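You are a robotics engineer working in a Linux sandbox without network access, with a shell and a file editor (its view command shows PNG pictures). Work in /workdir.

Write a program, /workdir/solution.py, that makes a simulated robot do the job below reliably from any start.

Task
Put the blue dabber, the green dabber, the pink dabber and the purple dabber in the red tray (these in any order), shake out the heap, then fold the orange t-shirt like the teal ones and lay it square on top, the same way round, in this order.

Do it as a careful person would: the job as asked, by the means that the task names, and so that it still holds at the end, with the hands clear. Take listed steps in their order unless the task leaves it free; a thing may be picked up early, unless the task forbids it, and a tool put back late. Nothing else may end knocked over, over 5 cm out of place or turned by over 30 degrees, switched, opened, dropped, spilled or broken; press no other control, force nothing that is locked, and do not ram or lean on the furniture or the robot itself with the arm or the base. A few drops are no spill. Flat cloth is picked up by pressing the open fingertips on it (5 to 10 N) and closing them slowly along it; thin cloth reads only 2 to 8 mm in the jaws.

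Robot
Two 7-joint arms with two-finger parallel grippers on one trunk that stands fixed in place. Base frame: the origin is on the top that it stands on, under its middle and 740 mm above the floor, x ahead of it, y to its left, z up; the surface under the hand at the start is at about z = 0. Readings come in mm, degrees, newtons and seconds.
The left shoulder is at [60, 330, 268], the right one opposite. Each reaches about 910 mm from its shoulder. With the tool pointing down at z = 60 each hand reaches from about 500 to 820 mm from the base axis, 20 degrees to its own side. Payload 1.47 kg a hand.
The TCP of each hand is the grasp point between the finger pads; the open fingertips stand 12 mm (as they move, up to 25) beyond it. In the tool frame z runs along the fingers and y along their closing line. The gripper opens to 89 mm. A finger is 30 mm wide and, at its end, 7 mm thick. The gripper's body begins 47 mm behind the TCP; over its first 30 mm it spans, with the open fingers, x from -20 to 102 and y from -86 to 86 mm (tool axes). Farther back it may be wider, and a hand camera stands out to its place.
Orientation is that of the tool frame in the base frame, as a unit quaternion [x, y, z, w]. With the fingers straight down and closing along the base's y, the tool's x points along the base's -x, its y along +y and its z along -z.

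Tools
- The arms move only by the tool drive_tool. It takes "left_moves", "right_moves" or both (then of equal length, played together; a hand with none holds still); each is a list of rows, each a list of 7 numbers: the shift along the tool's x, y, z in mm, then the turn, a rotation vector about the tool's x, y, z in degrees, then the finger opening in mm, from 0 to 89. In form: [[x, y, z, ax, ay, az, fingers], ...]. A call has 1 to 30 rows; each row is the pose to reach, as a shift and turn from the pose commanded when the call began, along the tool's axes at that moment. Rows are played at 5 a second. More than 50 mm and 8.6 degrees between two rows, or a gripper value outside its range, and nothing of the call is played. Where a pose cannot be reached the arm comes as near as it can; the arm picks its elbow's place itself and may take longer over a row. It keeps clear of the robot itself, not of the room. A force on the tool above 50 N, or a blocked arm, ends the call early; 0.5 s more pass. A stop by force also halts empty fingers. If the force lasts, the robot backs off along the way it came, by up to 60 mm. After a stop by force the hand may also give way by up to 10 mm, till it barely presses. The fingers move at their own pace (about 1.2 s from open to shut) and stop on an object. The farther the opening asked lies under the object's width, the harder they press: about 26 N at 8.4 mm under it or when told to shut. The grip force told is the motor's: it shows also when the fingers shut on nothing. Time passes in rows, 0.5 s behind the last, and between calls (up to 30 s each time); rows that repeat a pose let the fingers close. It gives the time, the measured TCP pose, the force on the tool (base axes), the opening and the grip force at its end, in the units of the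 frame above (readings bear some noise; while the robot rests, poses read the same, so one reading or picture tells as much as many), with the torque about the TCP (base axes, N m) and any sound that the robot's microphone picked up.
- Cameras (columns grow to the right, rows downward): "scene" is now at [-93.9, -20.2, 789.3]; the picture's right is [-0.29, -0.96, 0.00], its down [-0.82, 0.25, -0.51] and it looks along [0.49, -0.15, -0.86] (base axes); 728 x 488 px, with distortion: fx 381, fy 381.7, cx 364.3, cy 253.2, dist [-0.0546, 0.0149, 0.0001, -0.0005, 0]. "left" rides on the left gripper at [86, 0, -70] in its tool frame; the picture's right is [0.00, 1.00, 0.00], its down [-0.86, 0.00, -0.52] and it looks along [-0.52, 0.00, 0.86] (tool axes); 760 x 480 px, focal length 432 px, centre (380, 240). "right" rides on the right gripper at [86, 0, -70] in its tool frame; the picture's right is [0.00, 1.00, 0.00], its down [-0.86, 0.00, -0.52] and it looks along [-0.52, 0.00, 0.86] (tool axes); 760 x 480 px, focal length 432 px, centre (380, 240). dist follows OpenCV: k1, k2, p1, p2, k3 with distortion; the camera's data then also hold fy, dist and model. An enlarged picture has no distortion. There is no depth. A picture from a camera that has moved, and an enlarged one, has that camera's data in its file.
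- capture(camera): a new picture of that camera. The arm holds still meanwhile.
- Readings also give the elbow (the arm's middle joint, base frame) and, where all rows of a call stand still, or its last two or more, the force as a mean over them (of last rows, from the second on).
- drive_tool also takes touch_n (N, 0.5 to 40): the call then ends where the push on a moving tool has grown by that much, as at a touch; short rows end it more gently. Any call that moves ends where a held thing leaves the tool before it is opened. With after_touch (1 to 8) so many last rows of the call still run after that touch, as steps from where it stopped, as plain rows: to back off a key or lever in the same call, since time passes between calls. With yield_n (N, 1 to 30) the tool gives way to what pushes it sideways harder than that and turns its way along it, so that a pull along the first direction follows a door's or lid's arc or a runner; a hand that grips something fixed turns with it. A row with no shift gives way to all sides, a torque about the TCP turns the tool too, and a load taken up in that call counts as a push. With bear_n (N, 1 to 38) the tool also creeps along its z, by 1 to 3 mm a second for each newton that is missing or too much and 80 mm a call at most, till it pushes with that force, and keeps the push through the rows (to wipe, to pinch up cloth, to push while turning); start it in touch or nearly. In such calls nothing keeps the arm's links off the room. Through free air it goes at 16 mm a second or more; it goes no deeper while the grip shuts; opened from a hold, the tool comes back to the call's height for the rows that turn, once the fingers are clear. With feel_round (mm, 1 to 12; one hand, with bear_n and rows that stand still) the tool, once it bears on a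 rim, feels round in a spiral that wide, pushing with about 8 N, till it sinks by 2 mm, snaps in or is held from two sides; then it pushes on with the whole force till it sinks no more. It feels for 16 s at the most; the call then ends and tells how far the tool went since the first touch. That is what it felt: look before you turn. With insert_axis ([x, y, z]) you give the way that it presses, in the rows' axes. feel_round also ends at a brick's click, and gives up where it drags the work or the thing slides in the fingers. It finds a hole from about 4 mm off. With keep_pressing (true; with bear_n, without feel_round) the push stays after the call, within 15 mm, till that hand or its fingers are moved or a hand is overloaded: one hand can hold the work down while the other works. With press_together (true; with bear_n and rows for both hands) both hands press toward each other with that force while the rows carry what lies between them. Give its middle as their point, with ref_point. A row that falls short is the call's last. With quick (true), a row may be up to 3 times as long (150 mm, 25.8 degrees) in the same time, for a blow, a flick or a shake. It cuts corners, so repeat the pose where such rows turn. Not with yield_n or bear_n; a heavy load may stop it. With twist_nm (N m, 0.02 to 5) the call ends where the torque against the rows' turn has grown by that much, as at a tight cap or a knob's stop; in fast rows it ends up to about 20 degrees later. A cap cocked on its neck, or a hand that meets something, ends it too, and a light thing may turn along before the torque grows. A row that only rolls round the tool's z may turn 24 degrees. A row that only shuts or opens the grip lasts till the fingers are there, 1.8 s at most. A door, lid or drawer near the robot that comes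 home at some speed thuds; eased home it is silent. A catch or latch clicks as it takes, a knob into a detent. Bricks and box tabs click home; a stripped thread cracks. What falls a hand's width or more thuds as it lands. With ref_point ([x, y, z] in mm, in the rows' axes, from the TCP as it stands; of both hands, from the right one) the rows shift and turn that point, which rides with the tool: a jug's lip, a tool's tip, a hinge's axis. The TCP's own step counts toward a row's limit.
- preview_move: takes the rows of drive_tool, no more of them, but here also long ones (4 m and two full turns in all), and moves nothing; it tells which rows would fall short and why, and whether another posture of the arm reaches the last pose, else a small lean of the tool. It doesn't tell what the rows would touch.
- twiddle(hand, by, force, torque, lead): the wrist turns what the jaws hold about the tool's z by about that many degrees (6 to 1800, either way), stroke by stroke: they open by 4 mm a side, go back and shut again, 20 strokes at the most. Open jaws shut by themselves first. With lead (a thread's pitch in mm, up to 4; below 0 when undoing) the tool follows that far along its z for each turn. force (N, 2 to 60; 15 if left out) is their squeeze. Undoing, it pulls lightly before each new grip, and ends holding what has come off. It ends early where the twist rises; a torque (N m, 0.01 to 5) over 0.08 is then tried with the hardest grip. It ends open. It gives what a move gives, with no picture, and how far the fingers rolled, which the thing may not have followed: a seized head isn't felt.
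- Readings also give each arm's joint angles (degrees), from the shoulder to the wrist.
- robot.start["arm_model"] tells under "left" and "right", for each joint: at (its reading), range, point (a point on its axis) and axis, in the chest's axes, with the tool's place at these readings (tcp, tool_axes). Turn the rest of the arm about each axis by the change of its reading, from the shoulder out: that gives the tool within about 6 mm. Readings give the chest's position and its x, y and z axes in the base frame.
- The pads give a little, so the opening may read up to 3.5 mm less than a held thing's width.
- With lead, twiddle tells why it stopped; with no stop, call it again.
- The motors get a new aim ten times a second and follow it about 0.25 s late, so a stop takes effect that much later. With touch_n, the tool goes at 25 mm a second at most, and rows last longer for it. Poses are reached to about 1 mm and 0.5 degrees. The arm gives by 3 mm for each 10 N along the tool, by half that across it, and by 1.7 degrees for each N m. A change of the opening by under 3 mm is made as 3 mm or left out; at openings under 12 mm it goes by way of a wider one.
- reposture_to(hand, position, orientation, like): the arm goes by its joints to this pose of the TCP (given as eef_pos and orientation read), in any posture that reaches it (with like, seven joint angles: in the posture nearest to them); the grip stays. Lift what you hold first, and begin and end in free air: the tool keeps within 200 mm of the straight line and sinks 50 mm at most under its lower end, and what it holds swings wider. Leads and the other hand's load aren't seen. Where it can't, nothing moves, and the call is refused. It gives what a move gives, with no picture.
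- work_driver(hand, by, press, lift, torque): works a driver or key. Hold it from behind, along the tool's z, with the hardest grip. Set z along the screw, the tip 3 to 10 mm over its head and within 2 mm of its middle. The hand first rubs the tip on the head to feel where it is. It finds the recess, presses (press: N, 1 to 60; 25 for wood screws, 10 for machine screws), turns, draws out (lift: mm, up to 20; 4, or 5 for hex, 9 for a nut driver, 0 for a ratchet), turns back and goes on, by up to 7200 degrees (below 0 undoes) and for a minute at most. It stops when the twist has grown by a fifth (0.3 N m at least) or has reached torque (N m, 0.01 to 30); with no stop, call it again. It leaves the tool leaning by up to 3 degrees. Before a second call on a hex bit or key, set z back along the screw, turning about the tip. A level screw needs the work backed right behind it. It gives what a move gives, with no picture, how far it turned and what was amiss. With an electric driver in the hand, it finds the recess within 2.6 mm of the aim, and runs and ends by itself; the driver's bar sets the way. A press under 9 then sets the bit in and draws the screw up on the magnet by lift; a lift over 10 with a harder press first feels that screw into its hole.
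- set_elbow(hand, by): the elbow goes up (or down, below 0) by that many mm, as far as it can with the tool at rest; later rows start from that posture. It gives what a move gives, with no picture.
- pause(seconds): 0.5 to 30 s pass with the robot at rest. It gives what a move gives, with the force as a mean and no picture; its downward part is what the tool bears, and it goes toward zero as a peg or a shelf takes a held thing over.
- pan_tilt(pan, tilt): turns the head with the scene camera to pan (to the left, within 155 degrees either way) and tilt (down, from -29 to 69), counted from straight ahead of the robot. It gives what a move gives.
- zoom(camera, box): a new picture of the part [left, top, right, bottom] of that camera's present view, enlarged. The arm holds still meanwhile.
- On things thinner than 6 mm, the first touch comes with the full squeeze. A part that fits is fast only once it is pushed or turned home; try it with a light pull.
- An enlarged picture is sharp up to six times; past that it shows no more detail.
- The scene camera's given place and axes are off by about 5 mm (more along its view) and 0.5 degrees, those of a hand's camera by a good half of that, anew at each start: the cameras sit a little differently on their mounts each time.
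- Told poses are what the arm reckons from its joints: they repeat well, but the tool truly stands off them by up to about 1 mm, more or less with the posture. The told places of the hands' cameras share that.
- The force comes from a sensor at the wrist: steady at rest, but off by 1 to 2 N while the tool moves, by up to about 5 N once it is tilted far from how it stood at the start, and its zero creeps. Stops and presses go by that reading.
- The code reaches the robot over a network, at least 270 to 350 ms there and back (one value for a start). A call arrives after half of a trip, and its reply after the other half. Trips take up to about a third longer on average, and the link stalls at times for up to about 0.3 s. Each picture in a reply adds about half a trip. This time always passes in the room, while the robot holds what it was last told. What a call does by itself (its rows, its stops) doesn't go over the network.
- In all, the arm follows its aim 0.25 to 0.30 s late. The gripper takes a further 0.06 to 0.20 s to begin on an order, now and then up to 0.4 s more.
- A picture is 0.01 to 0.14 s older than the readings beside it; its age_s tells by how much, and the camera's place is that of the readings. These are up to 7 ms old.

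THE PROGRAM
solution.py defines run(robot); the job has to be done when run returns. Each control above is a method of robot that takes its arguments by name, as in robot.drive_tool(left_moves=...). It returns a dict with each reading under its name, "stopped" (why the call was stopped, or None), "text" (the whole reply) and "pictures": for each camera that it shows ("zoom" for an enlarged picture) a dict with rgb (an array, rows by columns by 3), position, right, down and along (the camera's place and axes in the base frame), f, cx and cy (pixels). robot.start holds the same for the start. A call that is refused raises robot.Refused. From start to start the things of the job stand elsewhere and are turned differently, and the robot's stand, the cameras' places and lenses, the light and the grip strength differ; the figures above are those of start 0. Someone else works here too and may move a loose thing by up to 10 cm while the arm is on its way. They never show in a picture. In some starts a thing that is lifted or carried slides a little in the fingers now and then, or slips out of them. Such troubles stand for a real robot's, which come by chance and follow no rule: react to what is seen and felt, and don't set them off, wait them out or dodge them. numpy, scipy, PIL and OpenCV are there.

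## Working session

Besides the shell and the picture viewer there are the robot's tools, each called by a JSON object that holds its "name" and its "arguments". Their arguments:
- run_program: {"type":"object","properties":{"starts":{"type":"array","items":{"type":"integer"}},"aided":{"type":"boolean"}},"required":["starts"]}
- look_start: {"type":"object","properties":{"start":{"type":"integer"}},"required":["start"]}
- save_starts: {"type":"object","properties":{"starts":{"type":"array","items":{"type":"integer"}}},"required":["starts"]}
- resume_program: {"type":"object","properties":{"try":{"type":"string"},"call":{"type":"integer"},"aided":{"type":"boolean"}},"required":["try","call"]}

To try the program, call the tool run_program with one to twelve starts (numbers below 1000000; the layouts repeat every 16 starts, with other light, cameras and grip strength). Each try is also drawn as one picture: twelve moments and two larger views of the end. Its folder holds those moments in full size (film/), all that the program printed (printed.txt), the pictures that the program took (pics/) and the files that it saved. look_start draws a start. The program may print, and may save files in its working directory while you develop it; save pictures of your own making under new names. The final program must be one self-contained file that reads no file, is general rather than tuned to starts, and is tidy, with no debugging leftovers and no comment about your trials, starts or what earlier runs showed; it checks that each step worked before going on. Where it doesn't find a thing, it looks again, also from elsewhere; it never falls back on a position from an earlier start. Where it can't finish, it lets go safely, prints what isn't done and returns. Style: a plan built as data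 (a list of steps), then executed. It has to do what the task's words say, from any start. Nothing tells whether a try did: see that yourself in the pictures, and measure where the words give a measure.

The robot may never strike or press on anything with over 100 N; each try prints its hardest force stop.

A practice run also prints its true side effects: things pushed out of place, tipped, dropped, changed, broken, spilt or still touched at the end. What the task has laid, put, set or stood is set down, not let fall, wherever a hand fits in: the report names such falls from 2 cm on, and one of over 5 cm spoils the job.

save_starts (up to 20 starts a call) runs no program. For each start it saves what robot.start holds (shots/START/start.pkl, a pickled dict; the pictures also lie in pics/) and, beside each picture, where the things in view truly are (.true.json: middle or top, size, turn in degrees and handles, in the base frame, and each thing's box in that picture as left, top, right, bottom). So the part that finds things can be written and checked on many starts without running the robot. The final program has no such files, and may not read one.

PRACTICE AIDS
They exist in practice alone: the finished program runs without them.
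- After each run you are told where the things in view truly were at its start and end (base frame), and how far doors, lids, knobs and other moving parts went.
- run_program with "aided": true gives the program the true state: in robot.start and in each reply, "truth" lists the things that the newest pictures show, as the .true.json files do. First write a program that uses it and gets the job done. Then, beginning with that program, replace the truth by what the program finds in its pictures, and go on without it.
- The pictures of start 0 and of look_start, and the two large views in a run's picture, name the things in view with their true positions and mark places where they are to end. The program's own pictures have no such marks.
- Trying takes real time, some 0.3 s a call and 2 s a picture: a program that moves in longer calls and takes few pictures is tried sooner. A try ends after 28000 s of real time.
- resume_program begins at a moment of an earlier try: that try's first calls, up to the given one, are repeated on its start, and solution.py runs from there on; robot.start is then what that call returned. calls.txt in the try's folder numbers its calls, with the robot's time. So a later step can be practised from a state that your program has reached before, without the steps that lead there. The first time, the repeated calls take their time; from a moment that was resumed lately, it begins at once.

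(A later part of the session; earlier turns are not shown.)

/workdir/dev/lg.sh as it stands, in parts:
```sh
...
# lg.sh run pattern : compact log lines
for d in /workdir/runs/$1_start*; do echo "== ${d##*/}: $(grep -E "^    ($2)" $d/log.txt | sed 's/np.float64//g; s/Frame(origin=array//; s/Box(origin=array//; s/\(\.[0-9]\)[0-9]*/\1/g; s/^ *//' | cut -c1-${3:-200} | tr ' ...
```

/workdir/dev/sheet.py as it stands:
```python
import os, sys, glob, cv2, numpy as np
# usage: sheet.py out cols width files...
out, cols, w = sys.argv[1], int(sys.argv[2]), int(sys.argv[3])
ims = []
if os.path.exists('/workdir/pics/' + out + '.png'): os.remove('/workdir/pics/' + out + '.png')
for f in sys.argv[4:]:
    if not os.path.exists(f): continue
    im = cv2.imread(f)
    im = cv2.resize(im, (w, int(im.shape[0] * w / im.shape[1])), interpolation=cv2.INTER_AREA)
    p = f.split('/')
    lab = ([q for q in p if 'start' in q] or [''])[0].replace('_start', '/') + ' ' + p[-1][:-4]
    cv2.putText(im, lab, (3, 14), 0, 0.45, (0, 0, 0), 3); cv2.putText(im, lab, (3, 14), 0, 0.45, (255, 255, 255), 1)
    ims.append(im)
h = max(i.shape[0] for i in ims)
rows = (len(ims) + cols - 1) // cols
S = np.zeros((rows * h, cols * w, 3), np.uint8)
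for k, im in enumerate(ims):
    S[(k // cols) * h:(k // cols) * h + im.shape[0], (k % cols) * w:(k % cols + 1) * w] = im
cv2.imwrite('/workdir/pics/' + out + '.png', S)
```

```bash
cd /workdir; cat src/6_cloth.py src/8_fold.py src/9_plan.py
```

```text
# ----------------------------------------------------------------------------- seeing and pinching cloth

CLOTH_Z = 4.0
SHIRT_LENGTH, SHIRT_WIDTH = 440.0, 316.0
STRIP_WIDTH = FOLDED_SIZE[1] - 17       # with both sides folded in; the last fold widens it a little


class Cloth:
    """The orange shirt as a map shows it."""

    def __init__(self, shown):
        self.map = shown
        tray = morph(morph(self.map.named("red"), cv2.MORPH_OPEN, 12), cv2.MORPH_DILATE, 4)
        self.orange = morph(self.map.orange() & ~tray, cv2.MORPH_OPEN, 2)
        printed = self.map.print_yellow() | self.map.named("blue")
        parts = blobs(morph(self.orange, cv2.MORPH_CLOSE, 3), 5000)
        if not parts:
            raise Setback("the orange t-shirt is not in view")
        hull = np.zeros(printed.shape, np.uint8)
        cv2.fillConvexPoly(hull, cv2.convexHull(np.argwhere(parts[0])[:, ::-1].astype(np.int32)), 1)
        self.mask = blobs(ndimage.binary_fill_holes(morph(parts[0] | printed & (hull > 0), cv2.MORPH_CLOSE, 3)))[0]
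        self.points, self.outline = self.map.points(self.mask), self.map.outline(self.mask)
        self.middle = self.points.mean(0)
        self.shows_print = np.count_nonzero(self.map.named("blue") & self.mask) > 400
        self.whole = not (self.mask[[0, -1]].any() or self.mask[:, [0, -1]].any())

    def covers(self, points):
        return self.map.sample(self.mask, points) > 0.5

    def edge(self, start, heading, breadth=10):
        """How far the cloth reaches from start along a heading, in the mean over a strip."""
        local = Frame(start, heading).local(self.points)
        reaches = [local[np.abs(local[:, 1] - across) < 1, 0].max(initial=0) for across in range(-breadth, breadth + 1, 2)]
        return float(np.median(reaches))

    def has_moved(self, eyes):
        """Arms in the way can only hide cloth, so it has moved if some shows where there was none."""
        now = eyes.map(self.map.low, self.map.high, self.map.z)
        fresh = now.orange() & ~now.black() & ~morph(self.mask | self.orange | self.map.named("red"), cv2.MORPH_DILATE, 6)
        note("fresh", np.count_nonzero(morph(fresh, cv2.MORPH_OPEN, 3)))  #DEV
        return np.count_nonzero(morph(fresh, cv2.MORPH_OPEN, 3)) > 500


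def see_shirt(job, z=CLOTH_Z):
    """Looks at the middle of the table, then at all of it, then to either side."""
    job.arms.park()
    middle, table = ((30, -340), (job.far_edge + 30, 340)), ((-100, -750), (job.far_edge + 80, job.arms.side_wall))
    for pan, window in ((0, middle), (0, table), (-40, table), (40, table)):
        job.eyes.face(pan)
        with suppress(Setback):
            cloth = Cloth(job.eyes.map(*window, z))
            if cloth.whole or window is table:
                return cloth
    raise Setback("the orange t-shirt is nowhere to be seen")


def clearance(job, points):
    """How far points are from the things that stand round the shirt."""
    return np.min([box.distance(points) - margin for box, margin in
                   ((job.pile, 8), (job.tray, 0), (job.palette, -5)) if box], axis=0)


@dataclass
class Grip:
    """The inner finger stands on the cloth at xy; the other closes on it from the heading outward.

    Heights count from the floor that the cloth lies on. dip tips the outer finger down.
    """
    xy: np.ndarray
    outward: float
    yaw: float
    opening: int = 40
    floor: float = 0.0
    dip: float = 0.0

    def pose(self, z, opening):
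        outward = unit(self.outward)
        return Pose(self.xy + outward * max(opening, 5) / 2, self.floor + z, self.yaw, opening, tilt=-self.dip * outward)

    def room(self, job):
        footprint = list(product(np.linspace(-14, self.opening + 14, 4), (-20, 0, 20)))
        return clearance(job, Frame(self.xy, self.outward).world(footprint)).min()

    def make_room(self, job, heading, limit):
        """Shifts the grip along a heading till the open fingers are clear of other things; tells whether they are."""
        for _ in range(0, int(limit), 2):
            if self.room(job) > 3:
                return True
            self.xy = self.xy + 2 * unit(heading)
        return False


def holding(arms):
    return [hand for hand in HANDS if arms.width(hand) > arms.aim[hand][6] + 1.2]


def check_hold(arms, hands=HANDS):
    if set(hands) - set(holding(arms)):
        raise Setback("the fingers do not hold the cloth")


def pinch(job, cloth, grips, z=6, force=7, hover=HOVER, thickness=2.2):
    """Presses the open fingertips on the cloth and closes them slowly along it; a hand that misses bites deeper."""
    arms = job.arms

    def poses(height, shut=0.0):
        return {hand: grip.pose(height, grip.opening * (1 - shut)) for hand, grip in grips.items()}

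    for hand, pose in poses(hover).items():
        arms.travel(hand, pose)
    if cloth.has_moved(job.eyes):
        raise Setback("the shirt has been moved")
    arms.move(poses(hover), poses(hover), poses(z + 55), shift=35)
    for attempt in range(3):
        if attempt:
            arms.move(poses(z + 4), poses(z + 4), poses(z + 4), poses(z + 25))
            for grip in grips.values():
                grip.xy = grip.xy - 8 * unit(grip.outward)
            arms.move(poses(z + 25))
        level = z
        if arms.move(poses(z), touch_n=10):
            level = max(arms.tip(hand)[2] - grip.floor for hand, grip in grips.items())
            if level > z + 14:
                raise Setback("the fingers met something above the cloth")
        arms.move(*[poses(level, shut) for shut in (0, 0, 0, 0.17, 0.35, 0.52, 0.7, 1)], bear_n=min(force + 2 * attempt, 10))
        grips = {hand: grip for hand, grip in grips.items() if arms.width(hand) < thickness}
        if not grips:
            return
    raise Setback("the fingers do not get hold of the cloth")


# ------------------------------------------------------------------------------------------- folding

TABLE_PACKET_SIZE = FOLDED_SIZE - [12, 0]
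STRIP_BITE, PACKET_BITE = 26.0, 42.0
CARRY_Z = 280.0


def see_flat_shirt(job, folded=()):
    cloth = see_shirt(job)
    shirt = flat_shirt(cloth, job.heading, folded)
    if not shirt:
        draw("bad", cloth.map, cloth.mask)  #DEV
        raise Disorder("the shirt does not lie straight and flat")
    job.heading = shirt.heading
    return cloth, shirt


def fold_side(job, side, folded):
    """Folds one side in with its sleeve: one hand takes it near the hem, the other at the sleeve.

    The first fold keeps its distance from the collar, less what it rolls outward later; the second keeps its
    distance from the first.
    """
    arms = job.arms
    cloth, shirt = see_flat_shirt(job, folded)
    outward = shirt.heading + 90 * side
    collar = collar_across(cloth, shirt)
    grips, creases = {}, {}
    for hand, along, bite, rolls_out in (("left", 50, 22, 8), ("right", SHIRT_LENGTH - 108, 30, 4)):
        middle = shirt.world([along, 0])
        out = cloth.edge(middle, outward) - bite
        grips[hand] = Grip(middle + out * unit(outward), outward, 180 + shirt.heading, 36)
        if not grips[hand].make_room(job, outward + 180, out - STRIP_WIDTH / 2 - 15):
            raise Disorder("there is no room for the fingers beside the shirt")
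        if folded:
            aside = STRIP_WIDTH / 2 - cloth.edge(middle, outward + 180, 40)
        else:
            aside = side * collar * along / SHIRT_LENGTH - rolls_out
        creases[hand] = STRIP_WIDTH / 2 - 1.5 + np.clip(aside, -12, 12)
    draw("side", cloth.map, cloth.mask, [], [g.xy for g in grips.values()]); note("creases", creases)  #DEV
    pinch(job, cloth, grips, z=5, thickness=1.5)

    def poses(turn, rise, opening=0, further=0):
        """The flap turned over by an angle."""
        result = {}
        for hand, grip in grips.items():
            along, across = shirt.local(grip.xy)
            flap = side * across - creases[hand]
            across = creases[hand] + 4 + (flap - 4) * np.cos(turn) - further
            result[hand] = Pose(shirt.world([along, side * across]), rise + 0.8 * flap * np.sin(turn), grip.yaw, opening)
        return result

    arms.move(*[poses(turn, 3 + 3 * turn) for turn in np.linspace(0, np.pi, 9)[1:]])
    check_hold(arms)
    arms.move(*[poses(np.pi, 14, 20, 6)] * 3)
    arms.move(poses(np.pi, 16, 20, 34), poses(np.pi, 70, 20, 42), shift=15)


def fold_in_half(job):
    """Takes the strip by its hem and lays that over the sleeves, which stay where they are."""
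    arms = job.arms
    cloth, strip = see_flat_shirt(job, (1, -1))
    back, bite = strip.heading + 180, STRIP_BITE
    lower, upper = ([side * cloth.edge(strip.world([along, 0]), strip.heading + 90 * side, 20) for side in (1, -1)]
                    for along in (50, SHIRT_LENGTH - 90))
    top = np.percentile(strip.local(cloth.points)[:, 0], 99.8)
    grips = {}
    for (hand, side), border in zip(SIDE.items(), lower):
        start = strip.world([100, border - 28 * side])
        grips[hand] = Grip(start + (cloth.edge(start, back) - bite) * unit(back), back - 20 * side, back + 70 * side, bite + 16)
    draw("half", cloth.map, cloth.mask, [], [g.xy for g in grips.values()])  #DEV
    hems = {hand: strip.local(grip.xy)[0] - bite for hand, grip in grips.items()}
    pinch(job, cloth, grips, z=6)

    def poses(share, z, opening=0, further=0):
        result = {}
        for hand, grip in grips.items():
            along = strip.local(grip.xy)[0]
            way = np.array([top + hems[hand] - 2 * along, np.mean(upper) - np.mean(lower)])
            result[hand] = Pose(grip.xy + (share * way + [further, 0]) @ strip.axes(), z,
                                grip.yaw + 35 * share * SIDE[hand], opening)
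        return result

    arms.move(*[poses((1 - np.cos(t)) / 2, 3 + 25 * t / np.pi + 135 * np.sin(t)) for t in np.linspace(0, np.pi, 15)[1:]])
    check_hold(arms)
    arms.move(*[poses(1, 28, 26, 8)] * 3, poses(1, 28, 26, 42), poses(1, 80, 26, 48), shift=15)


def measure_packet(cloth, heading, size):
    """The box of the folded shirt, if it is square and about that size, and nothing sticks out at its sides."""
    packet = bounding_box(cloth.points, heading, 0.1)
    filled = len(cloth.points) / packet.size.prod()
    sides = np.array([[cloth.edge(packet.world([along, 0]), packet.heading + turn, 2) for along in range(-80, 81, 10)]
                      for turn in (90, -90)])
    sticks_out = (sides.max(1) - np.median(sides, 1)).max()
    note("packet", packet.origin, round(packet.heading, 1), packet.size, "out", round(sticks_out), "filled", round(100 * filled))  #DEV
    draw("packet", cloth.map, cloth.mask, [packet.corners()])  #DEV
    if np.abs(packet.size - size).max() > 23 or filled < 0.87 or sticks_out > 15:
        raise Disorder("the shirt is not folded neatly")
    return packet


def lift_packet(job):
    """Pinches the packet at its fold and lifts it till it hangs with its front toward the robot.

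    Gives the place between the hands, and how far each hand is from the middle line.
    """
    arms = job.arms
    cloth = see_shirt(job, 10)
    packet = measure_packet(cloth, job.heading, TABLE_PACKET_SIZE)
    back = packet.heading + 180
    grips = {}
    for hand, side in SIDE.items():
        start = packet.world([0, side * (packet.size[1] / 2 - 30)])
        grips[hand] = Grip(start + (cloth.edge(start, back) - PACKET_BITE) * unit(back), back, back + 90 * side,
                           PACKET_BITE + 20, dip=7)
    pinch(job, cloth, grips, z=16, force=9, thickness=4)
    arms.move(*[{hand: replace(grip, xy=grip.xy - ahead * unit(back)).pose(z, 0) for hand, grip in grips.items()}
                for ahead, z in ((5, 40), (50, 110), (110, 190), (120, CARRY_Z))])
    check_hold(arms)
    left, right = (arms.tip(hand)[:2] for hand in HANDS)
    job.eyes.zoom((left + right) / 2 - 170, (left + right) / 2 + 170, 120)  #DEV
    return Frame((left + right) / 2, packet.heading), norm(left - right) / 2


def lay_on_pile(job):
    """Carries the hanging packet to the pile's near end and drapes it on from there, which turns it front up."""
    arms = job.arms
    survey_things(job)
    lifted, spread = lift_packet(job)
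    first, last, low = -FOLDED_SIZE[0] / 2 - 19, FOLDED_SIZE[0] / 2 - PACKET_BITE + 2, PILE_HEIGHT + 17

    def poses(place, along, z, opening=0, trail=0):
        """Both hands across a place, the fingers trailing by an angle, each wrist rolled no further than it can."""
        result = {}
        for hand, side in SIDE.items():
            xy, yaw = place.world([along, side * (spread + 3)]), place.heading + 180 + 90 * side
            lean = max(arms.lean_vector(hand, at_height(xy, z)) @ unit(place.heading), 0)
            xy -= 0.3 * lean * unit(place.heading)      # the cloth has further to go round fingers that lean forward
            yaw += np.clip(roll(hand, xy, yaw), -165, 165) - roll(hand, xy, yaw)
            crossed = xy[1] * side < 0
            result[hand] = Pose(xy, z + opening / 2 * np.sin(np.radians(lean)), yaw, opening,
                                tilt=crossed * trail * unit(bearing(hand, xy) - 90 * side))
        return result

    for _ in range(3):
        pile = job.pile
        way = [poses(Frame(lifted.origin + k * (pile.world([first, 0]) - lifted.origin),
                           lifted.heading + k * (pile.heading - lifted.heading)), 0, CARRY_Z, trail=15 * k)
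               for k in np.linspace(0, 1, 7)]
        arms.move(*way[1:])
        check_hold(arms)
        if not pile_has_moved(job):
            break
        arms.move(*way[-2::-1])
        find_pile(job)
    else:
        raise Setback("the pile does not stay in place")
    arms.move(poses(pile, first, 254 - PACKET_BITE, trail=15), poses(pile, -32, 150, trail=10), poses(pile, last - 20, low + 20),
              poses(pile, last, low), shift=25)
    job.eyes.zoom(pile.origin - 170, pile.origin + 170, 50)  #DEV
    wide = PACKET_BITE + 10
    arms.move(*[poses(pile, last - 6 + opening / 2, low, opening) for opening in (20, 35, wide, wide)])
    arms.move(*[poses(pile, last + wide + further, z, wide) for further, z in ((-20, low + 12), (12, low + 15), (18, HOVER))],
              shift=15)


def look_down(job, xy, z):
    """A map of a place from the nearer hand's camera, which is turned to look straight down on it."""
    arms = job.arms
    hand, other = sorted(HANDS, key=lambda hand: norm(xy - SHOULDER[hand]))
    arms.park([other])
    toward = bearing(hand, xy)
    above = Pose(Frame(xy, toward).world([20, -29]), 290, toward + 340, 89, lean=-31)
    arms.travel(hand, above)
    arms.move({hand: above})
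    return Map(job.eyes.hand(hand), z, xy - 190, xy + 190)


def find_collar(cloth, packet):
    """How far the arch of the collar is from the packet's middle line, or None if it does not show."""
    shade = cv2.GaussianBlur(np.log(cloth.map.rgb[..., 2] + 10.0), (0, 0), 0.8)
    lines = np.minimum(cv2.morphologyEx(shade, cv2.MORPH_BLACKHAT, disc(4)), 0.2) * morph(cloth.mask, cv2.MORPH_ERODE, 3)
    lines = cv2.GaussianBlur(lines, (0, 0), 4)
    arch = unit(np.arange(-75, 76, 5)).T * [58, 48]
    middles = np.array(list(product(range(-124, -89, 2), range(-40, 41, 2))))
    scores = cloth.map.sample(lines, packet.world(middles[:, None] + arch)).mean(1)
    note("collar", middles[np.argmax(scores)], round(scores.max() / np.median(lines[cloth.mask]), 2))  #DEV
    return middles[np.argmax(scores), 1] if scores.max() > 1.4 * np.median(lines[cloth.mask]) else None


def check_pile(job):
    """The shirt has to lie even with the pile's edges, its collar in the middle of the same end as theirs."""
    pile = job.pile
    cloth = Cloth(look_down(job, pile.origin, PILE_HEIGHT + 12))
    draw("pile", cloth.map, None, [pile.corners()])  #DEV
    job.arms.park()
    job.eyes.zoom(pile.origin - 150, pile.origin + 150, 50); report(job)  #DEV
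    packet = measure_packet(cloth, pile.heading, FOLDED_SIZE)
    collar = find_collar(cloth, packet)
    note("final", pile.local(packet.corners()) - pile.local(pile.corners()), "collar", collar)  #DEV
    job.n = getattr(job, "n", 0) + 1  #DEV
    if job.n <= FORCED: raise Disorder("forced")  #DEV
    if collar is None or abs(collar) > 21:
        raise Disorder("the collar does not show in the middle")
    if np.abs(pile.local(packet.corners()) - pile.local(pile.corners())).max() > 23:
        raise Disorder("the shirt does not lie square on the pile")


# ------------------------------------------------------------------------------------------ the plan

@dataclass
class Step:
    name: str
    action: Callable
    arguments: tuple = ()
    tries: int = 4          # in a row
    back_to: str = None     # where to take up the job if they do not help


SHAKE = "shake out the heap and lay the shirt flat"
FRESH_STARTS = 5        # times that the job may be sent back
UNREADABLE = (ValueError, IndexError, cv2.error)        # raised by measuring a picture that lacks the thing
PLAN = [
    Step("look round", survey_room),
    Step("calibrate the scene camera", calibrate_scene_camera),
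    *[Step(f"put the {colour} dabber in the red tray", stow_dabber, (colour,), 6) for colour in DABBERS],
    Step("see that all dabbers are in the tray", check_dabbers),
    Step(SHAKE, shake_out, (), 12),
    Step("fold in the left side", fold_side, (1, ()), 3, SHAKE),
    Step("fold in the right side", fold_side, (-1, (1,)), 3, SHAKE),
    Step("fold the shirt in half", fold_in_half, (), 3, SHAKE),
    Step("lay it on the teal pile", lay_on_pile, (), 3, SHAKE),
    Step("see that it lies square on the pile", check_pile, (), 2, SHAKE),
    Step("see that the dabbers are still in the tray", check_dabbers),
]


def set_down(job):
    """Brings what the hands hold down to the table: cloth is drawn out along the free lane."""
    arms = job.arms
    full = holding(arms)
    if any(arms.width(hand) > 14 for hand in full):
        arms.move({hand: arms.pose(hand, z=LYING_GRIP_Z) for hand in full}, touch_n=3)
    elif any(arms.tip(hand)[2] > 40 for hand in full):
        arms.move({hand: arms.pose(hand, z=max(arms.tip(hand)[2], CARRY_Z)) for hand in HANDS}, within=60)
        arms.park([hand for hand in HANDS if hand not in full])
        tips = np.array([arms.tip(hand)[:2] for hand in full])
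        held = Frame(tips.mean(0), wrap(heading_of(tips[0] - tips[1]) - 90) if len(full) == 2 else 0)
        lane = free_middle(job)

        def poses(ahead, turned, z):
            place = Frame(lane + [ahead, 0], turned * held.heading)
            return {hand: Pose(place.world(held.local(xy)), z, arms.pose(hand).yaw + place.heading - held.heading)
                    for hand, xy in zip(full, tips)}

        arms.move(poses(0, 1, 500), poses(0, 0.5, 500), poses(0, 0, 500), poses(150, 0, 460), poses(-150, 0, 100),
                  poses(-150, 0, 25))


def open_hands(job):
    arms = job.arms
    arms.move(*[{hand: arms.pose(hand, opening=min(max(arms.width(hand) + 14, 30), 60)) for hand in HANDS}] * 4)


def let_go(job):
    """Sets down what is held, opens the hands and takes them away; each part is tried even if another fails."""
    for part in (set_down, open_hands, lambda job: job.arms.park()):
        try:
            part(job)
        except (Setback, job.arms.robot.Refused) as trouble:
            print(f"while letting go: {trouble}")


def attempt(job, step):
    """Tries a step till it has worked, letting go after each setback. Tells whether it did."""
    for _ in range(step.tries):
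        try:
            note("STEP", step.name)  #DEV
            step.action(job, *step.arguments)
            return True
        except (Setback, job.arms.robot.Refused, *UNREADABLE) as trouble:
            print(f"{step.name}: {trouble}")
            note("SETBACK", trouble, "" if isinstance(trouble, Setback) else traceback.format_exc())  #DEV
            let_go(job)
            if isinstance(trouble, Disorder):
                break
    return False


def execute(job, plan):
    names = [step.name for step in plan]
    index = sent_back = 0
    while index < len(plan):
        step = plan[index]
        if attempt(job, step):
            index += 1
        elif step.back_to and sent_back < FRESH_STARTS:
            sent_back += 1
            index = names.index(step.back_to)
        else:
            print("Not done: " + "; ".join(names[index:]))
            return
    print("Done.")


def run(robot):
    execute(Job(robot), PLAN)
```

```bash
cd /workdir; for r in 033 036 037 038; do for d in runs/${r}_*; do echo "== $d: $(grep -v '^Done' $d/printed.txt | cut -c1-90 | sort | uniq -c | tr '\n' ';') $(tail -1 $d/printed.txt | cut -c1-10)"; done; done | sed 's/shake out the heap and lay the shirt flat/SHAKE/g; s/see that it lies square on the pile/CHECK/g; s/  */ /g' | cut -c1-330
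```

```text
== runs/033_start160000: Done.
== runs/033_start271841: 1 Not done: fold the shirt in half; lay it on the teal pile; see that it lies square on the ; 1 fold the shirt in half: the shirt does not lie straight and flat; Not done: 
== runs/033_start314162: Done.
== runs/033_start400003: Done.
== runs/033_start45610: Done.
== runs/033_start512004: Done.
== runs/033_start600005: Done.
== runs/033_start712006: 1 Not done: CHECK; see that the dabbers are still in the tray; 1 CHECK: the shirt is not folded neatly; Not done: 
== runs/033_start7885: Done.
== runs/033_start800007: 1 Not done: fold in the right side; fold the shirt in half; lay it on the teal pile; see tha; 2 fold in the right side: there is no room for the fingers; Not done: 
== runs/033_start900008: 1 Not done: SHAKE; fold in the left side; fold in the ri; 2 SHAKE: the shirt does not come to lie flat; Not done: 
== runs/033_start990009: Done.
== runs/036_start107016: Done.
== runs/036_start118009: Done.
== runs/036_start129020: Done.
== runs/036_start140014: Done.
== runs/036_start2000: Done.
== runs/036_start30001: Done.
== runs/036_start41010: Done.
== runs/036_start52003: Done.
== runs/036_start63012: 1 fold in the right side: the shirt does not lie straight and flat; Done.
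== runs/036_start74005: Done.
== runs/036_start85014: Done.
== runs/036_start96007: Done.
== runs/037_start144: 1 fold in the right side: the fingers do not hold the cloth; 1 fold in the right side: the shirt does not lie straight and flat; 1 put the blue dabber in the red tray: the blue dabber slipped out of the fingers; Done.
== runs/037_start146: 1 SHAKE: the fingers do not hold the cloth; Done.
== runs/037_start147: 1 SHAKE: the fingers do not hold the cloth; Done.
== runs/037_start149: 1 fold the shirt in half: the fingers do not hold the cloth; 1 fold the shirt in half: the shirt does not lie straight and flat; Done.
== runs/037_start150: 1 CHECK: forced; 1 SHAKE: stopped in row 12 (left hand): the arm was bloc; Done.
== runs/037_start151: 1 fold in the left side: the fingers do not hold the cloth; 1 fold in the left side: the shirt does not lie straight and flat; 1 put the green dabber in the red tray: the fingers met something beside the green dabber; 1 put the green dabber in the red tray: the green dabber slipped out of the fingers; Done.
== runs/037_start152: 1 CHECK: the shirt is not folded neatly; Done.
== runs/037_start153: 1 Not done: SHAKE; fold in the left side; fold in the ri; 1 SHAKE: the fingers do not hold the cloth; 11 SHAKE: the right arm finds no way; 11 while letting go: the right arm finds no way; Not done: 
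== runs/037_start154: 1 lay it on the teal pile: the fingers do not hold the cloth; 1 lay it on the teal pile: the shirt is not folded neatly; 1 put the purple dabber in the red tray: the purple dabber slipped out of the fingers; Done.
== runs/037_start155: 1 lay it on the teal pile: the fingers do not hold the cloth; 1 lay it on the teal pile: the shirt is not folded neatly; Done.
== runs/037_start157: 1 CHECK: forced; Done.
== runs/037_start159: 1 Not done: SHAKE; fold in the left side; fold in the ri; 1 put the pink dabber in the red tray: the pink dabber slipped out of the fingers; 1 SHAKE: the fingers do not hold the cloth; 11 SHAKE: the right arm finds no way; 11 while letting go: the right arm finds no way; Not done: 
== runs/038_start150: 1 CHECK: forced; Done.
== runs/038_start153: 1 SHAKE: the fingers do not hold the cloth; Done.
== runs/038_start159: 1 CHECK: the collar does not show in the middle; 1 SHAKE: the fingers do not hold the cloth; Done.
== runs/038_start161: 1 fold in the right side: the fingers do not hold the cloth; 1 fold in the right side: the shirt does not lie straight and flat; Done.
== runs/038_start163: 1 SHAKE: a hand fell short of its pose; 1 SHAKE: the fingers do not hold the cloth; Done.
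== runs/038_start164: 1 SHAKE: the fingers do not hold the cloth; Done.
== runs/038_start165: 1 Not done: SHAKE; fold in the left side; fold in the ri; 1 lay it on the teal pile: the fingers do not hold the cloth; 1 lay it on the teal pile: the shirt is not folded neatly; 1 CHECK: the collar does not show in the middle; 1 SHAKE: the fingers do not hold the cloth; 1 SHAKE: the shirt does not come to 
== runs/038_start167: 1 fold in the left side: the fingers do not hold the cloth; 1 fold in the left side: the shirt does not lie straight and flat; Done.
== runs/038_start171: 1 SHAKE: the fingers do not hold the cloth; Done.
== runs/038_start172: 1 fold in the right side: the shirt does not lie straight and flat; 1 CHECK: the shirt is not folded neatly; Done.
== runs/038_start173: 1 fold the shirt in half: the fingers do not hold the cloth; 1 fold the shirt in half: the shirt does not lie straight and flat; Done.
== runs/038_start174: 1 Not done: CHECK; see that the dabbers are still in the tray; 1 CHECK: forced; 2 CHECK: the collar does not show in the middle; Not done: 
```

```bash
cd /workdir; for d in runs/037_* runs/038_*; do echo "== $d"; grep -E "^    (sleeves|creases|final)" $d/log.txt | sed 's/np.float64//g' | tr '\n' ' ' | sed 's/  */ /g; s/final/\nfinal/g' | cut -c1-50 >/dev/null; grep -E -A3 "^    final" $d/log.txt | tr '\n' ' ' | grep -oE "collar [-0-9A-Za-z]+" | tr '\n' ' '; echo; done | paste - - 
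```

```text
== runs/037_start144	collar 16 
== runs/037_start146	collar -2 
== runs/037_start147	collar 4 
== runs/037_start149	collar 6 
== runs/037_start150	collar 6 collar -2 
== runs/037_start151	collar 8 
== runs/037_start152	collar 14 
== runs/037_start153	
== runs/037_start154	collar 16 
== runs/037_start155	collar 16 
== runs/037_start157	collar 16 collar 16 
== runs/037_start159	
== runs/038_start150	collar -6 collar -8 
== runs/038_start153	collar 4 
== runs/038_start159	collar 28 collar does collar 0 
== runs/038_start161	collar -6 
== runs/038_start163	collar -2 
== runs/038_start164	collar -10 
== runs/038_start165	collar 30 collar does 
== runs/038_start167	collar 8 
== runs/038_start171	collar -2 
== runs/038_start172	collar -16 
== runs/038_start173	collar 6 
== runs/038_start174	collar -6 collar 24 collar does collar 22 collar does 
```

```bash
cd /workdir; cat > dev/collar.py <<'EOF'
import re,sys,glob
for r in sys.argv[1:]:
  for d in sorted(glob.glob(f'runs/{r}_*')):
    try: t=open(d+'/log.txt').read()
    except: continue
    t=t.replace('np.float64','')
    cur={}
    lines=t.split('\n')
    for i,l in enumerate(lines):
        s=l.strip()
        if s.startswith('sleeves'):
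            cur={'sl':s[8:],'cr':[],'pk':[]}
            for j in range(i,max(i-12,0),-1):
                if lines[j].strip().startswith('flat?'):
                    cur['flat']=re.sub(r' +',' ',lines[j].strip()[6:]); break
        elif s.startswith('creases') and cur:
            cur['cr'].append([round(float(x)) for x in re.findall(r'\(([-0-9.]+)\)',s)])
        elif s.startswith('packet') and cur:
            cur['pk'].append(re.findall(r'\[([^\]]*)\]',s)[1])
        elif s.startswith('collar [') and cur:
            print(d[5:], '| collar', s[7:], '|', cur['sl'], cur['cr'], cur['pk'][-1:], '|', cur.get('flat','').split('beyond')[0])
EOF
python3 dev/collar.py 031 032 033 034 035 037 038 | cut -c1-250
```

```text
037_start144 | collar [-110 16] 2.99 | [np.int64(5326), np.int64(2530)] collar -8 [[75, 73], [93, 95]] ['215.7 206. '] | [93.3 8.6] -4.5 hem 8 widths [304.5 302.9 301.4 301.4] top [ 6.7 -2.1 4. -9.2 -12.8] 
037_start146 | collar [-118 -2] 2.97 | [np.int64(6908), np.int64(7274)] collar 13 [[78, 90], [84, 84]] ['217.3 204.6'] | [75.8 28. ] -8.6 hem 2 widths [314.8 317.1 317. 316.5] top [-1.2 -6.8 3.9 6.9 8.4] 
037_start147 | collar [-118 4] 3.61 | [np.int64(7747), np.int64(3058)] collar 10 [[78, 88], [88, 86]] ['221.5 189.5'] | [184.6 -27.9] -7.1 hem 5 widths [313. 313.2 313.7 313.5] top [-7.6 -6.6 -2. 0.9 8.8] 
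037_start149 | collar [-120 6] 3.7 | [np.int64(2862), np.int64(1458)] collar 3 [[77, 83], [90, 89]] ['220.3 193.3'] | [98.9 16.5] -12.5 hem 5 widths [307.5 307.9 309.6 308.7] top [ 3.6 -4.6 4.1 7.4 -2.9] 
037_start150 | collar [-114 6] 4.12 | [np.int64(3122), np.int64(4472)] collar 2 [[77, 82], [89, 89]] ['223.2 197.2'] | [158.3 26.2] -6.6 hem 3 widths [306.1 307. 307. 302.4] top [ 1.4 -1.9 8.6 13.7 6.5] 
037_start150 | collar [-124 -2] 3.53 | [np.int64(1602), np.int64(5371)] collar -5 [[76, 78], [92, 96]] ['223. 197.6'] | [151.9 16.4] -2.6 hem -2 widths [306.5 307.3 303.4 297.6] top [5.3 0.1 7.1 0.1 2.8] 
037_start151 | collar [-124 8] 3.67 | [np.int64(7033), np.int64(4899)] collar 7 [[77, 86], [92, 86]] ['221.4 195.9'] | [137. 56.1] -17.5 hem 7 widths [303.3 305.2 307.6 307.6] top [ 1.9 -0.3 8.9 2.4 6.7] 
037_start152 | collar [-122 14] 4.03 | [np.int64(3365), np.int64(2848)] collar 2 [[77, 82], [85, 87]] ['222.2 191.7'] | [112.3 11.2] -14.0 hem 7 widths [310.2 309.2 309.6 309.2] top [ 4.4 -4.6 5.9 6.7 7.1] 
037_start154 | collar [-106 16] 3.12 | [np.int64(7146), np.int64(7099)] collar -1 [[76, 80], [88, 87]] ['220.8 186.4'] | [136.4 11.9] -5.6 hem 7 widths [315.9 316.6 316.9 318.4] top [-0.1 -7. -0.3 3.4 -0.3] 
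037_start155 | collar [-110 16] 2.86 | [np.int64(7824), np.int64(6711)] collar 7 [[77, 86], [93, 90]] ['227.3 193.6'] | [175.9 -10. ] 2.8 hem -8 widths [309.4 309.3 311.4 313.5] top [1.5 2. 3.2 0.2 9.7] 
037_start157 | collar [-108 16] 3.15 | [np.int64(3924), np.int64(3119)] collar 10 [[78, 88], [91, 92]] ['215.4 185.5'] | [111. 17.2] -14.8 hem 1 widths [310.1 311. 311.2 310.2] top [ 2.4 -2.9 7.5 9.2 8.2] 
037_start157 | collar [-110 16] 3.17 | [np.int64(6838), np.int64(2510)] collar 6 [[77, 85], [93, 91]] ['215.5 188.2'] | [117.8 17.7] -10.8 hem -5 widths [307.7 306.9 307.5 306.5] top [ 0.9 -0.7 7.1 10.9 9.2] 
038_start150 | collar [-112 -6] 3.46 | [np.int64(2741), np.int64(2475)] collar 15 [[78, 92], [87, 91]] ['224.3 211.5'] | [156. 15.5] -5.2 hem -1 widths [314.2 313.2 311.5 309.6] top [-0.6 -5.2 4.1 9.5 11.2] 
038_start150 | collar [-108 -8] 3.78 | [np.int64(5967), np.int64(5405)] collar 8 [[77, 87], [89, 92]] ['230.7 206.8'] | [158.1 16.3] -4.2 hem -6 widths [310.9 309.1 307.3 304.7] top [-2.3 -1. 5.1 2.1 9.4] 
038_start153 | collar [-120 4] 3.94 | [np.int64(6037), np.int64(6516)] collar 11 [[78, 89], [96, 93]] ['221.9 189.8'] | [134.1 6.9] -10.4 hem 0 widths [306. 305.3 305.6 305.4] top [ 0.8 -5. 8.9 13.6 8.9] 
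038_start159 | collar [-114 28] 3.08 | [np.int64(5014), np.int64(6513)] collar 11 [[78, 89], [91, 90]] ['218.7 186. '] | [189.6 30. ] -14.8 hem 3 widths [305.2 306.4 308.3 308.8] top [ 0.8 -2.4 9.1 12.1 10.6] 
038_start159 | collar [-118 0] 3.57 | [np.int64(6039), np.int64(5445)] collar 10 [[78, 88], [89, 85]] ['214.4 183.2'] | [195.9 17.1] -15.8 hem 11 widths [308.9 308.7 308.2 307.9] top [-10.4 -13.2 -4.9 -5.8 0. ] 
038_start161 | collar [-124 -6] 3.98 | [np.int64(5061), np.int64(6131)] collar 7 [[77, 86], [92, 94]] ['229.2 195.7'] | [93.5 11.5] -6.5 hem -2 widths [306.4 305.4 304.8 303.1] top [-3.1 -5.6 8.5 8.1 5.3] 
038_start163 | collar [-104 -2] 3.72 | [np.int64(7726), np.int64(5944)] collar 20 [[79, 95], [89, 85]] ['217.1 195.6'] | [185.1 -30.9] -2.4 hem -6 widths [312.1 311.7 311.3 312.2] top [-8.4 -9.5 1.9 3.3 9.9] 
038_start164 | collar [-118 -10] 3.6 | [np.int64(6237), np.int64(2785)] collar 4 [[77, 84], [87, 88]] ['225.6 190.7'] | [144.4 9.2] -1.4 hem 0 widths [309.1 310.1 310.2 310.1] top [ 4.3 -1.9 4.5 3.3 11.1] 
038_start165 | collar [-106 30] 2.78 | [np.int64(7675), np.int64(4227)] collar 8 [[77, 86], [90, 90]] ['217. 188.2'] | [98.2 9.7] -11.5 hem 3 widths [314.3 313.8 315.7 317.7] top [ 1.7 -1.7 1.6 7.2 7.4] 
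038_start167 | collar [-112 8] 3.43 | [np.int64(2791), np.int64(2775)] collar -1 [[76, 80], [95, 89]] ['223. 184.1'] | [134.6 49.3] -17.4 hem 4 widths [303.6 305.5 306.6 305.8] top [ 3.6 -7.8 -6.1 -10.3 3. ] 
038_start171 | collar [-124 -2] 3.27 | [np.int64(7595), np.int64(4691)] collar 14 [[78, 91], [88, 87]] ['224.4 188.3'] | [177.6 -6.2] -1.2 hem -4 widths [318.6 318.5 315.2 313.7] top [ -7.3 -10.3 -0.6 6.4 7.3] 
038_start172 | collar [-120 -16] 2.94 | [np.int64(2591), np.int64(5629)] collar 8 [[78, 89], [89, 92]] ['224.1 199.5'] | [137.5 5.5] -1.2 hem 1 widths [309.1 307.5 307.3 309.1] top [-2.2 -1.2 9.6 14.5 6.4] 
038_start173 | collar [-114 6] 2.99 | [np.int64(3613), np.int64(6060)] collar 3 [[77, 82], [93, 93]] ['220. 187.4'] | [115.6 34.5] -13.3 hem -2 widths [311.5 311.3 309.9 305.9] top [-4.2 7.1 9.1 5.2 4.4] 
038_start174 | collar [-108 -6] 3.23 | [np.int64(3559), np.int64(5824)] collar 15 [[78, 91], [92, 88]] ['220.6 200.7'] | [189.4 39.9] -12.0 hem 2 widths [303.8 304.8 306. 303. ] top [-0.8 -5.4 8.2 11.2 11.1] 
038_start174 | collar [-106 24] 3.37 | [np.int64(6625), np.int64(1725)] collar 0 [[76, 80], [92, 96]] ['223.2 198. '] | [191.6 41.7] -11.8 hem 6 widths [311.2 308.7 306.4 305. ] top [6.5 0.8 5.6 5.6 3.7] 
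038_start174 | collar [-118 22] 2.91 | [np.int64(3188), np.int64(2704)] collar -6 [[76, 76], [93, 96]] ['220.4 194.3'] | [193.2 33.7] -13.1 hem 0 widths [303.2 302.9 304. 306.1] top [ 4.6 3. -4.6 -2.3 -0.2] 
```

```bash
cd /workdir; ls runs/038_start159/*pile.png runs/038_start165/*pile.png runs/038_start174/*pile.png runs/037_start157/*pile.png; python3 dev/sheet.py a 4 400 runs/038_start159/*pile.png runs/038_start165/*pile.png runs/038_start174/*pile.png runs/037_start157/*pile.png; ls pics | head
```

```text
runs/037_start157/d10_pile.png
runs/037_start157/d25_pile.png
runs/038_start159/d14_pile.png
runs/038_start159/d23_pile.png
runs/038_start165/d20_pile.png
runs/038_start174/d08_pile.png
runs/038_start174/d20_pile.png
runs/038_start174/d31_pile.png
a.png
all0.png
all1.png
b.png
s.png
```

View /workdir/pics/a.png

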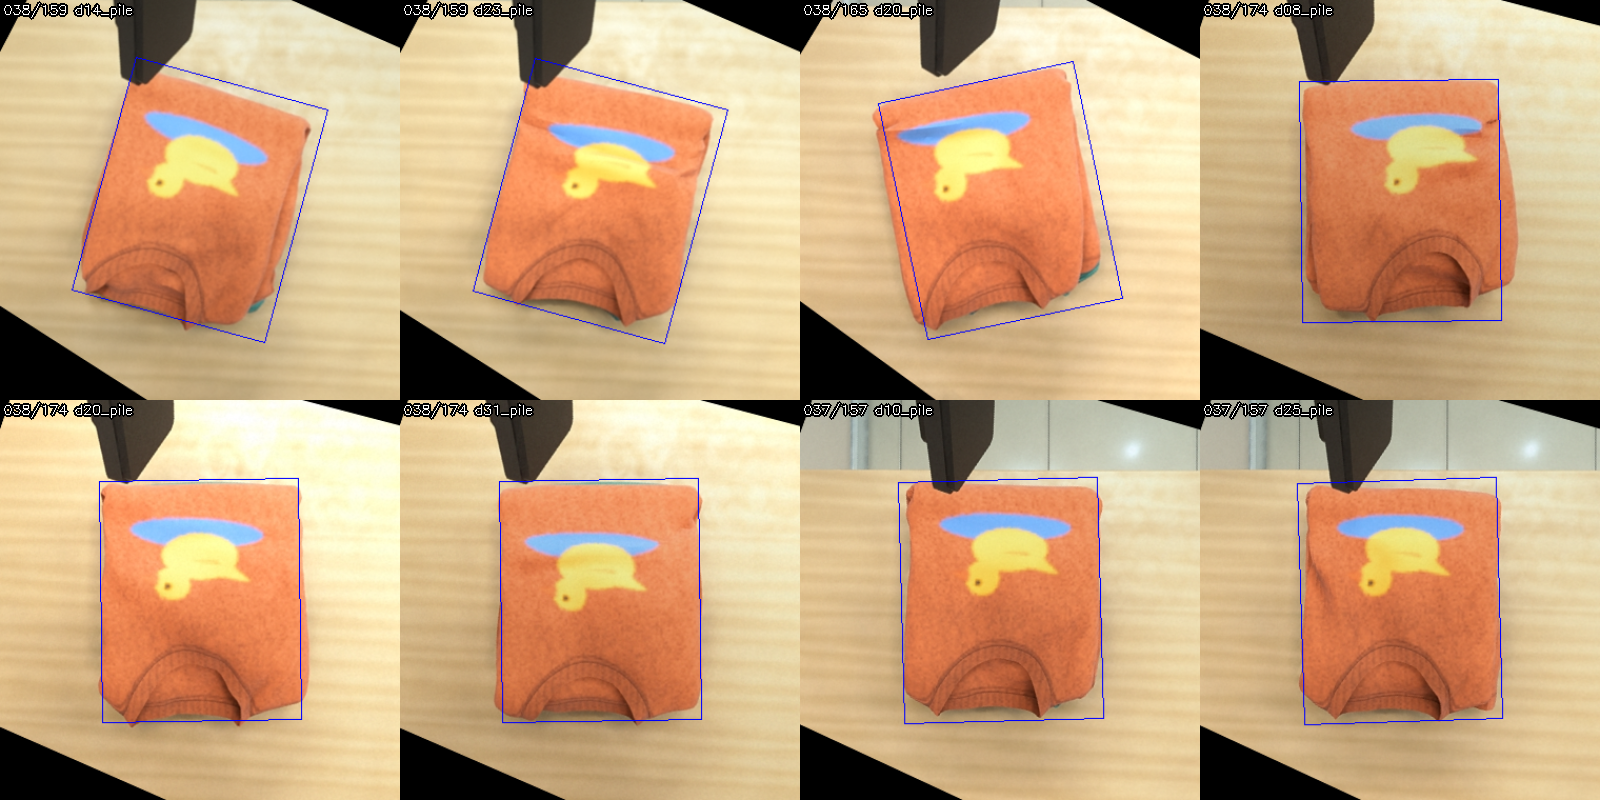

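```bash
cd /workdir; python3 dev/judge.py 036; python3 dev/judge.py 033 2>&1 | tail -14; cat dev/judge.py
```

```text
2000    size [223 202] turn 2.2 edges near/right/far/left [ 4  9 -3  7] out 14 collar -4
30001   size [223 184] turn 4.8 edges near/right/far/left [-5 -1  4  2] out 2 collar 18
41010   size [220 191] turn 2.5 edges near/right/far/left [ 5  7 -6  2] out 2 collar 0
52003   size [217 195] turn 1.5 edges near/right/far/left [  7   0 -12   9] out 8 collar 8
63012   size [219 197] turn 0.5 edges near/right/far/left [  7  12 -11  -2] out 2 collar -8
74005   size [221 192] turn 0.5 edges near/right/far/left [ 5  5 -7  0] out 4 collar 4
85014   size [224 206] turn -0.8 edges near/right/far/left [-6  7  7 13] out 4 collar 14
96007   size [224 187] turn 1.5 edges near/right/far/left [ 2  4  0 -3] out 3 collar -10
107016  size [226 189] turn -1.2 edges near/right/far/left [ 3  1 -2  5] out 3 collar -2
118009  size [218 198] turn -0.2 edges near/right/far/left [-3  4 -1  8] out 5 collar -12
129020  size [220 193] turn 2.5 edges near/right/far/left [ 2 14 -2 -5] out 5 collar 6
140014  size [220 196] turn 5.5 edges near/right/far/left [ 8 13 -2 -4] out 5 collar -6
7885    size [228 197] turn 0.8 edges near/right/far/left [ 4  3  0 10] out 5 collar 16
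45610   size [217 184] turn 4.2 edges near/right/far/left [-6  5  2 -2] out 4 collar 8
160000  size [228 196] turn 1.8 edges near/right/far/left [ 7 -4  1 13] out 5 collar 14
271841 the orange t-shirt is not in view
314162  size [225 189] turn -1.5 edges near/right/far/left [ 0 -2 -1  5] out 2 collar 10
400003  size [222 198] turn 4.2 edges near/right/far/left [2 6 1 6] out 8 collar -14
512004  size [221 202] turn 2.5 edges near/right/far/left [ 5 11 -5  4] out 2 collar 2
600005  size [221 196] turn -2.0 edges near/right/far/left [-8  2  6  8] out 1 collar 16
712006  size [227 217] turn 0.5 edges near/right/far/left [ 8 13 -3 21] out 10 collar 0
800007 the orange t-shirt is not in view
900008 the orange t-shirt is not in view
990009  size [224 198] turn 1.8 edges near/right/far/left [ 2 12  0  2] out 7 collar 2
# judge.py RUN : top views of the piles from the program's last hand picture, with the TRUE teal outline; argv[2:] = start:x,y,turn overrides
exec(open('/workdir/dev/lib.py').read())
QUIET[0] = True
PILES.update({10:None,11:None,13:None,15:None})
for l in open('/workdir/dev/piles.txt'):
    k, *v = map(int, l.split()); PILES[k] = v
for d in sorted(glob.glob(f'/workdir/runs/{sys.argv[1]}_*'), key=lambda d: int(d.split('start')[-1])):
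    n = int(d.split('start')[-1]); x, y, t = PILES[n % 16]
    pile = Box(np.array([x, y], float), t - 90, FOLDED_SIZE)
    f = sorted(glob.glob(d + '/pics/*_left.png'), key=lambda f: int(os.path.basename(f).split('_')[0]))[-1]
    try:
        c = Cloth(Map(View(load(f)), PILE_HEIGHT + 12, pile.origin - 190, pile.origin + 190))
    except Exception as e: print(n, e); continue
    p = bounding_box(c.points, pile.heading, 0.1); L = pile.local(c.points)
    sides = np.array([[c.edge(p.world([a, 0]), p.heading + turn, 2) for a in range(-80, 81, 10)] for turn in (90, -90)])
    e = np.r_[-L.min(0) - FOLDED_SIZE / 2, L.max(0) - FOLDED_SIZE / 2]
    print(str(n).ljust(7), 'size', p.size.round().astype(int), 'turn', round(p.heading - pile.heading, 1), 'edges near/right/far/left', e.round().astype(int), 'out', int((sides.max(1) - np.median(sides, 1)).max()), 'collar', find_collar(c, p))
    draw('', c.map, None, [pile.corners()], text=str(n))
sheet('a', 6, 300)
```

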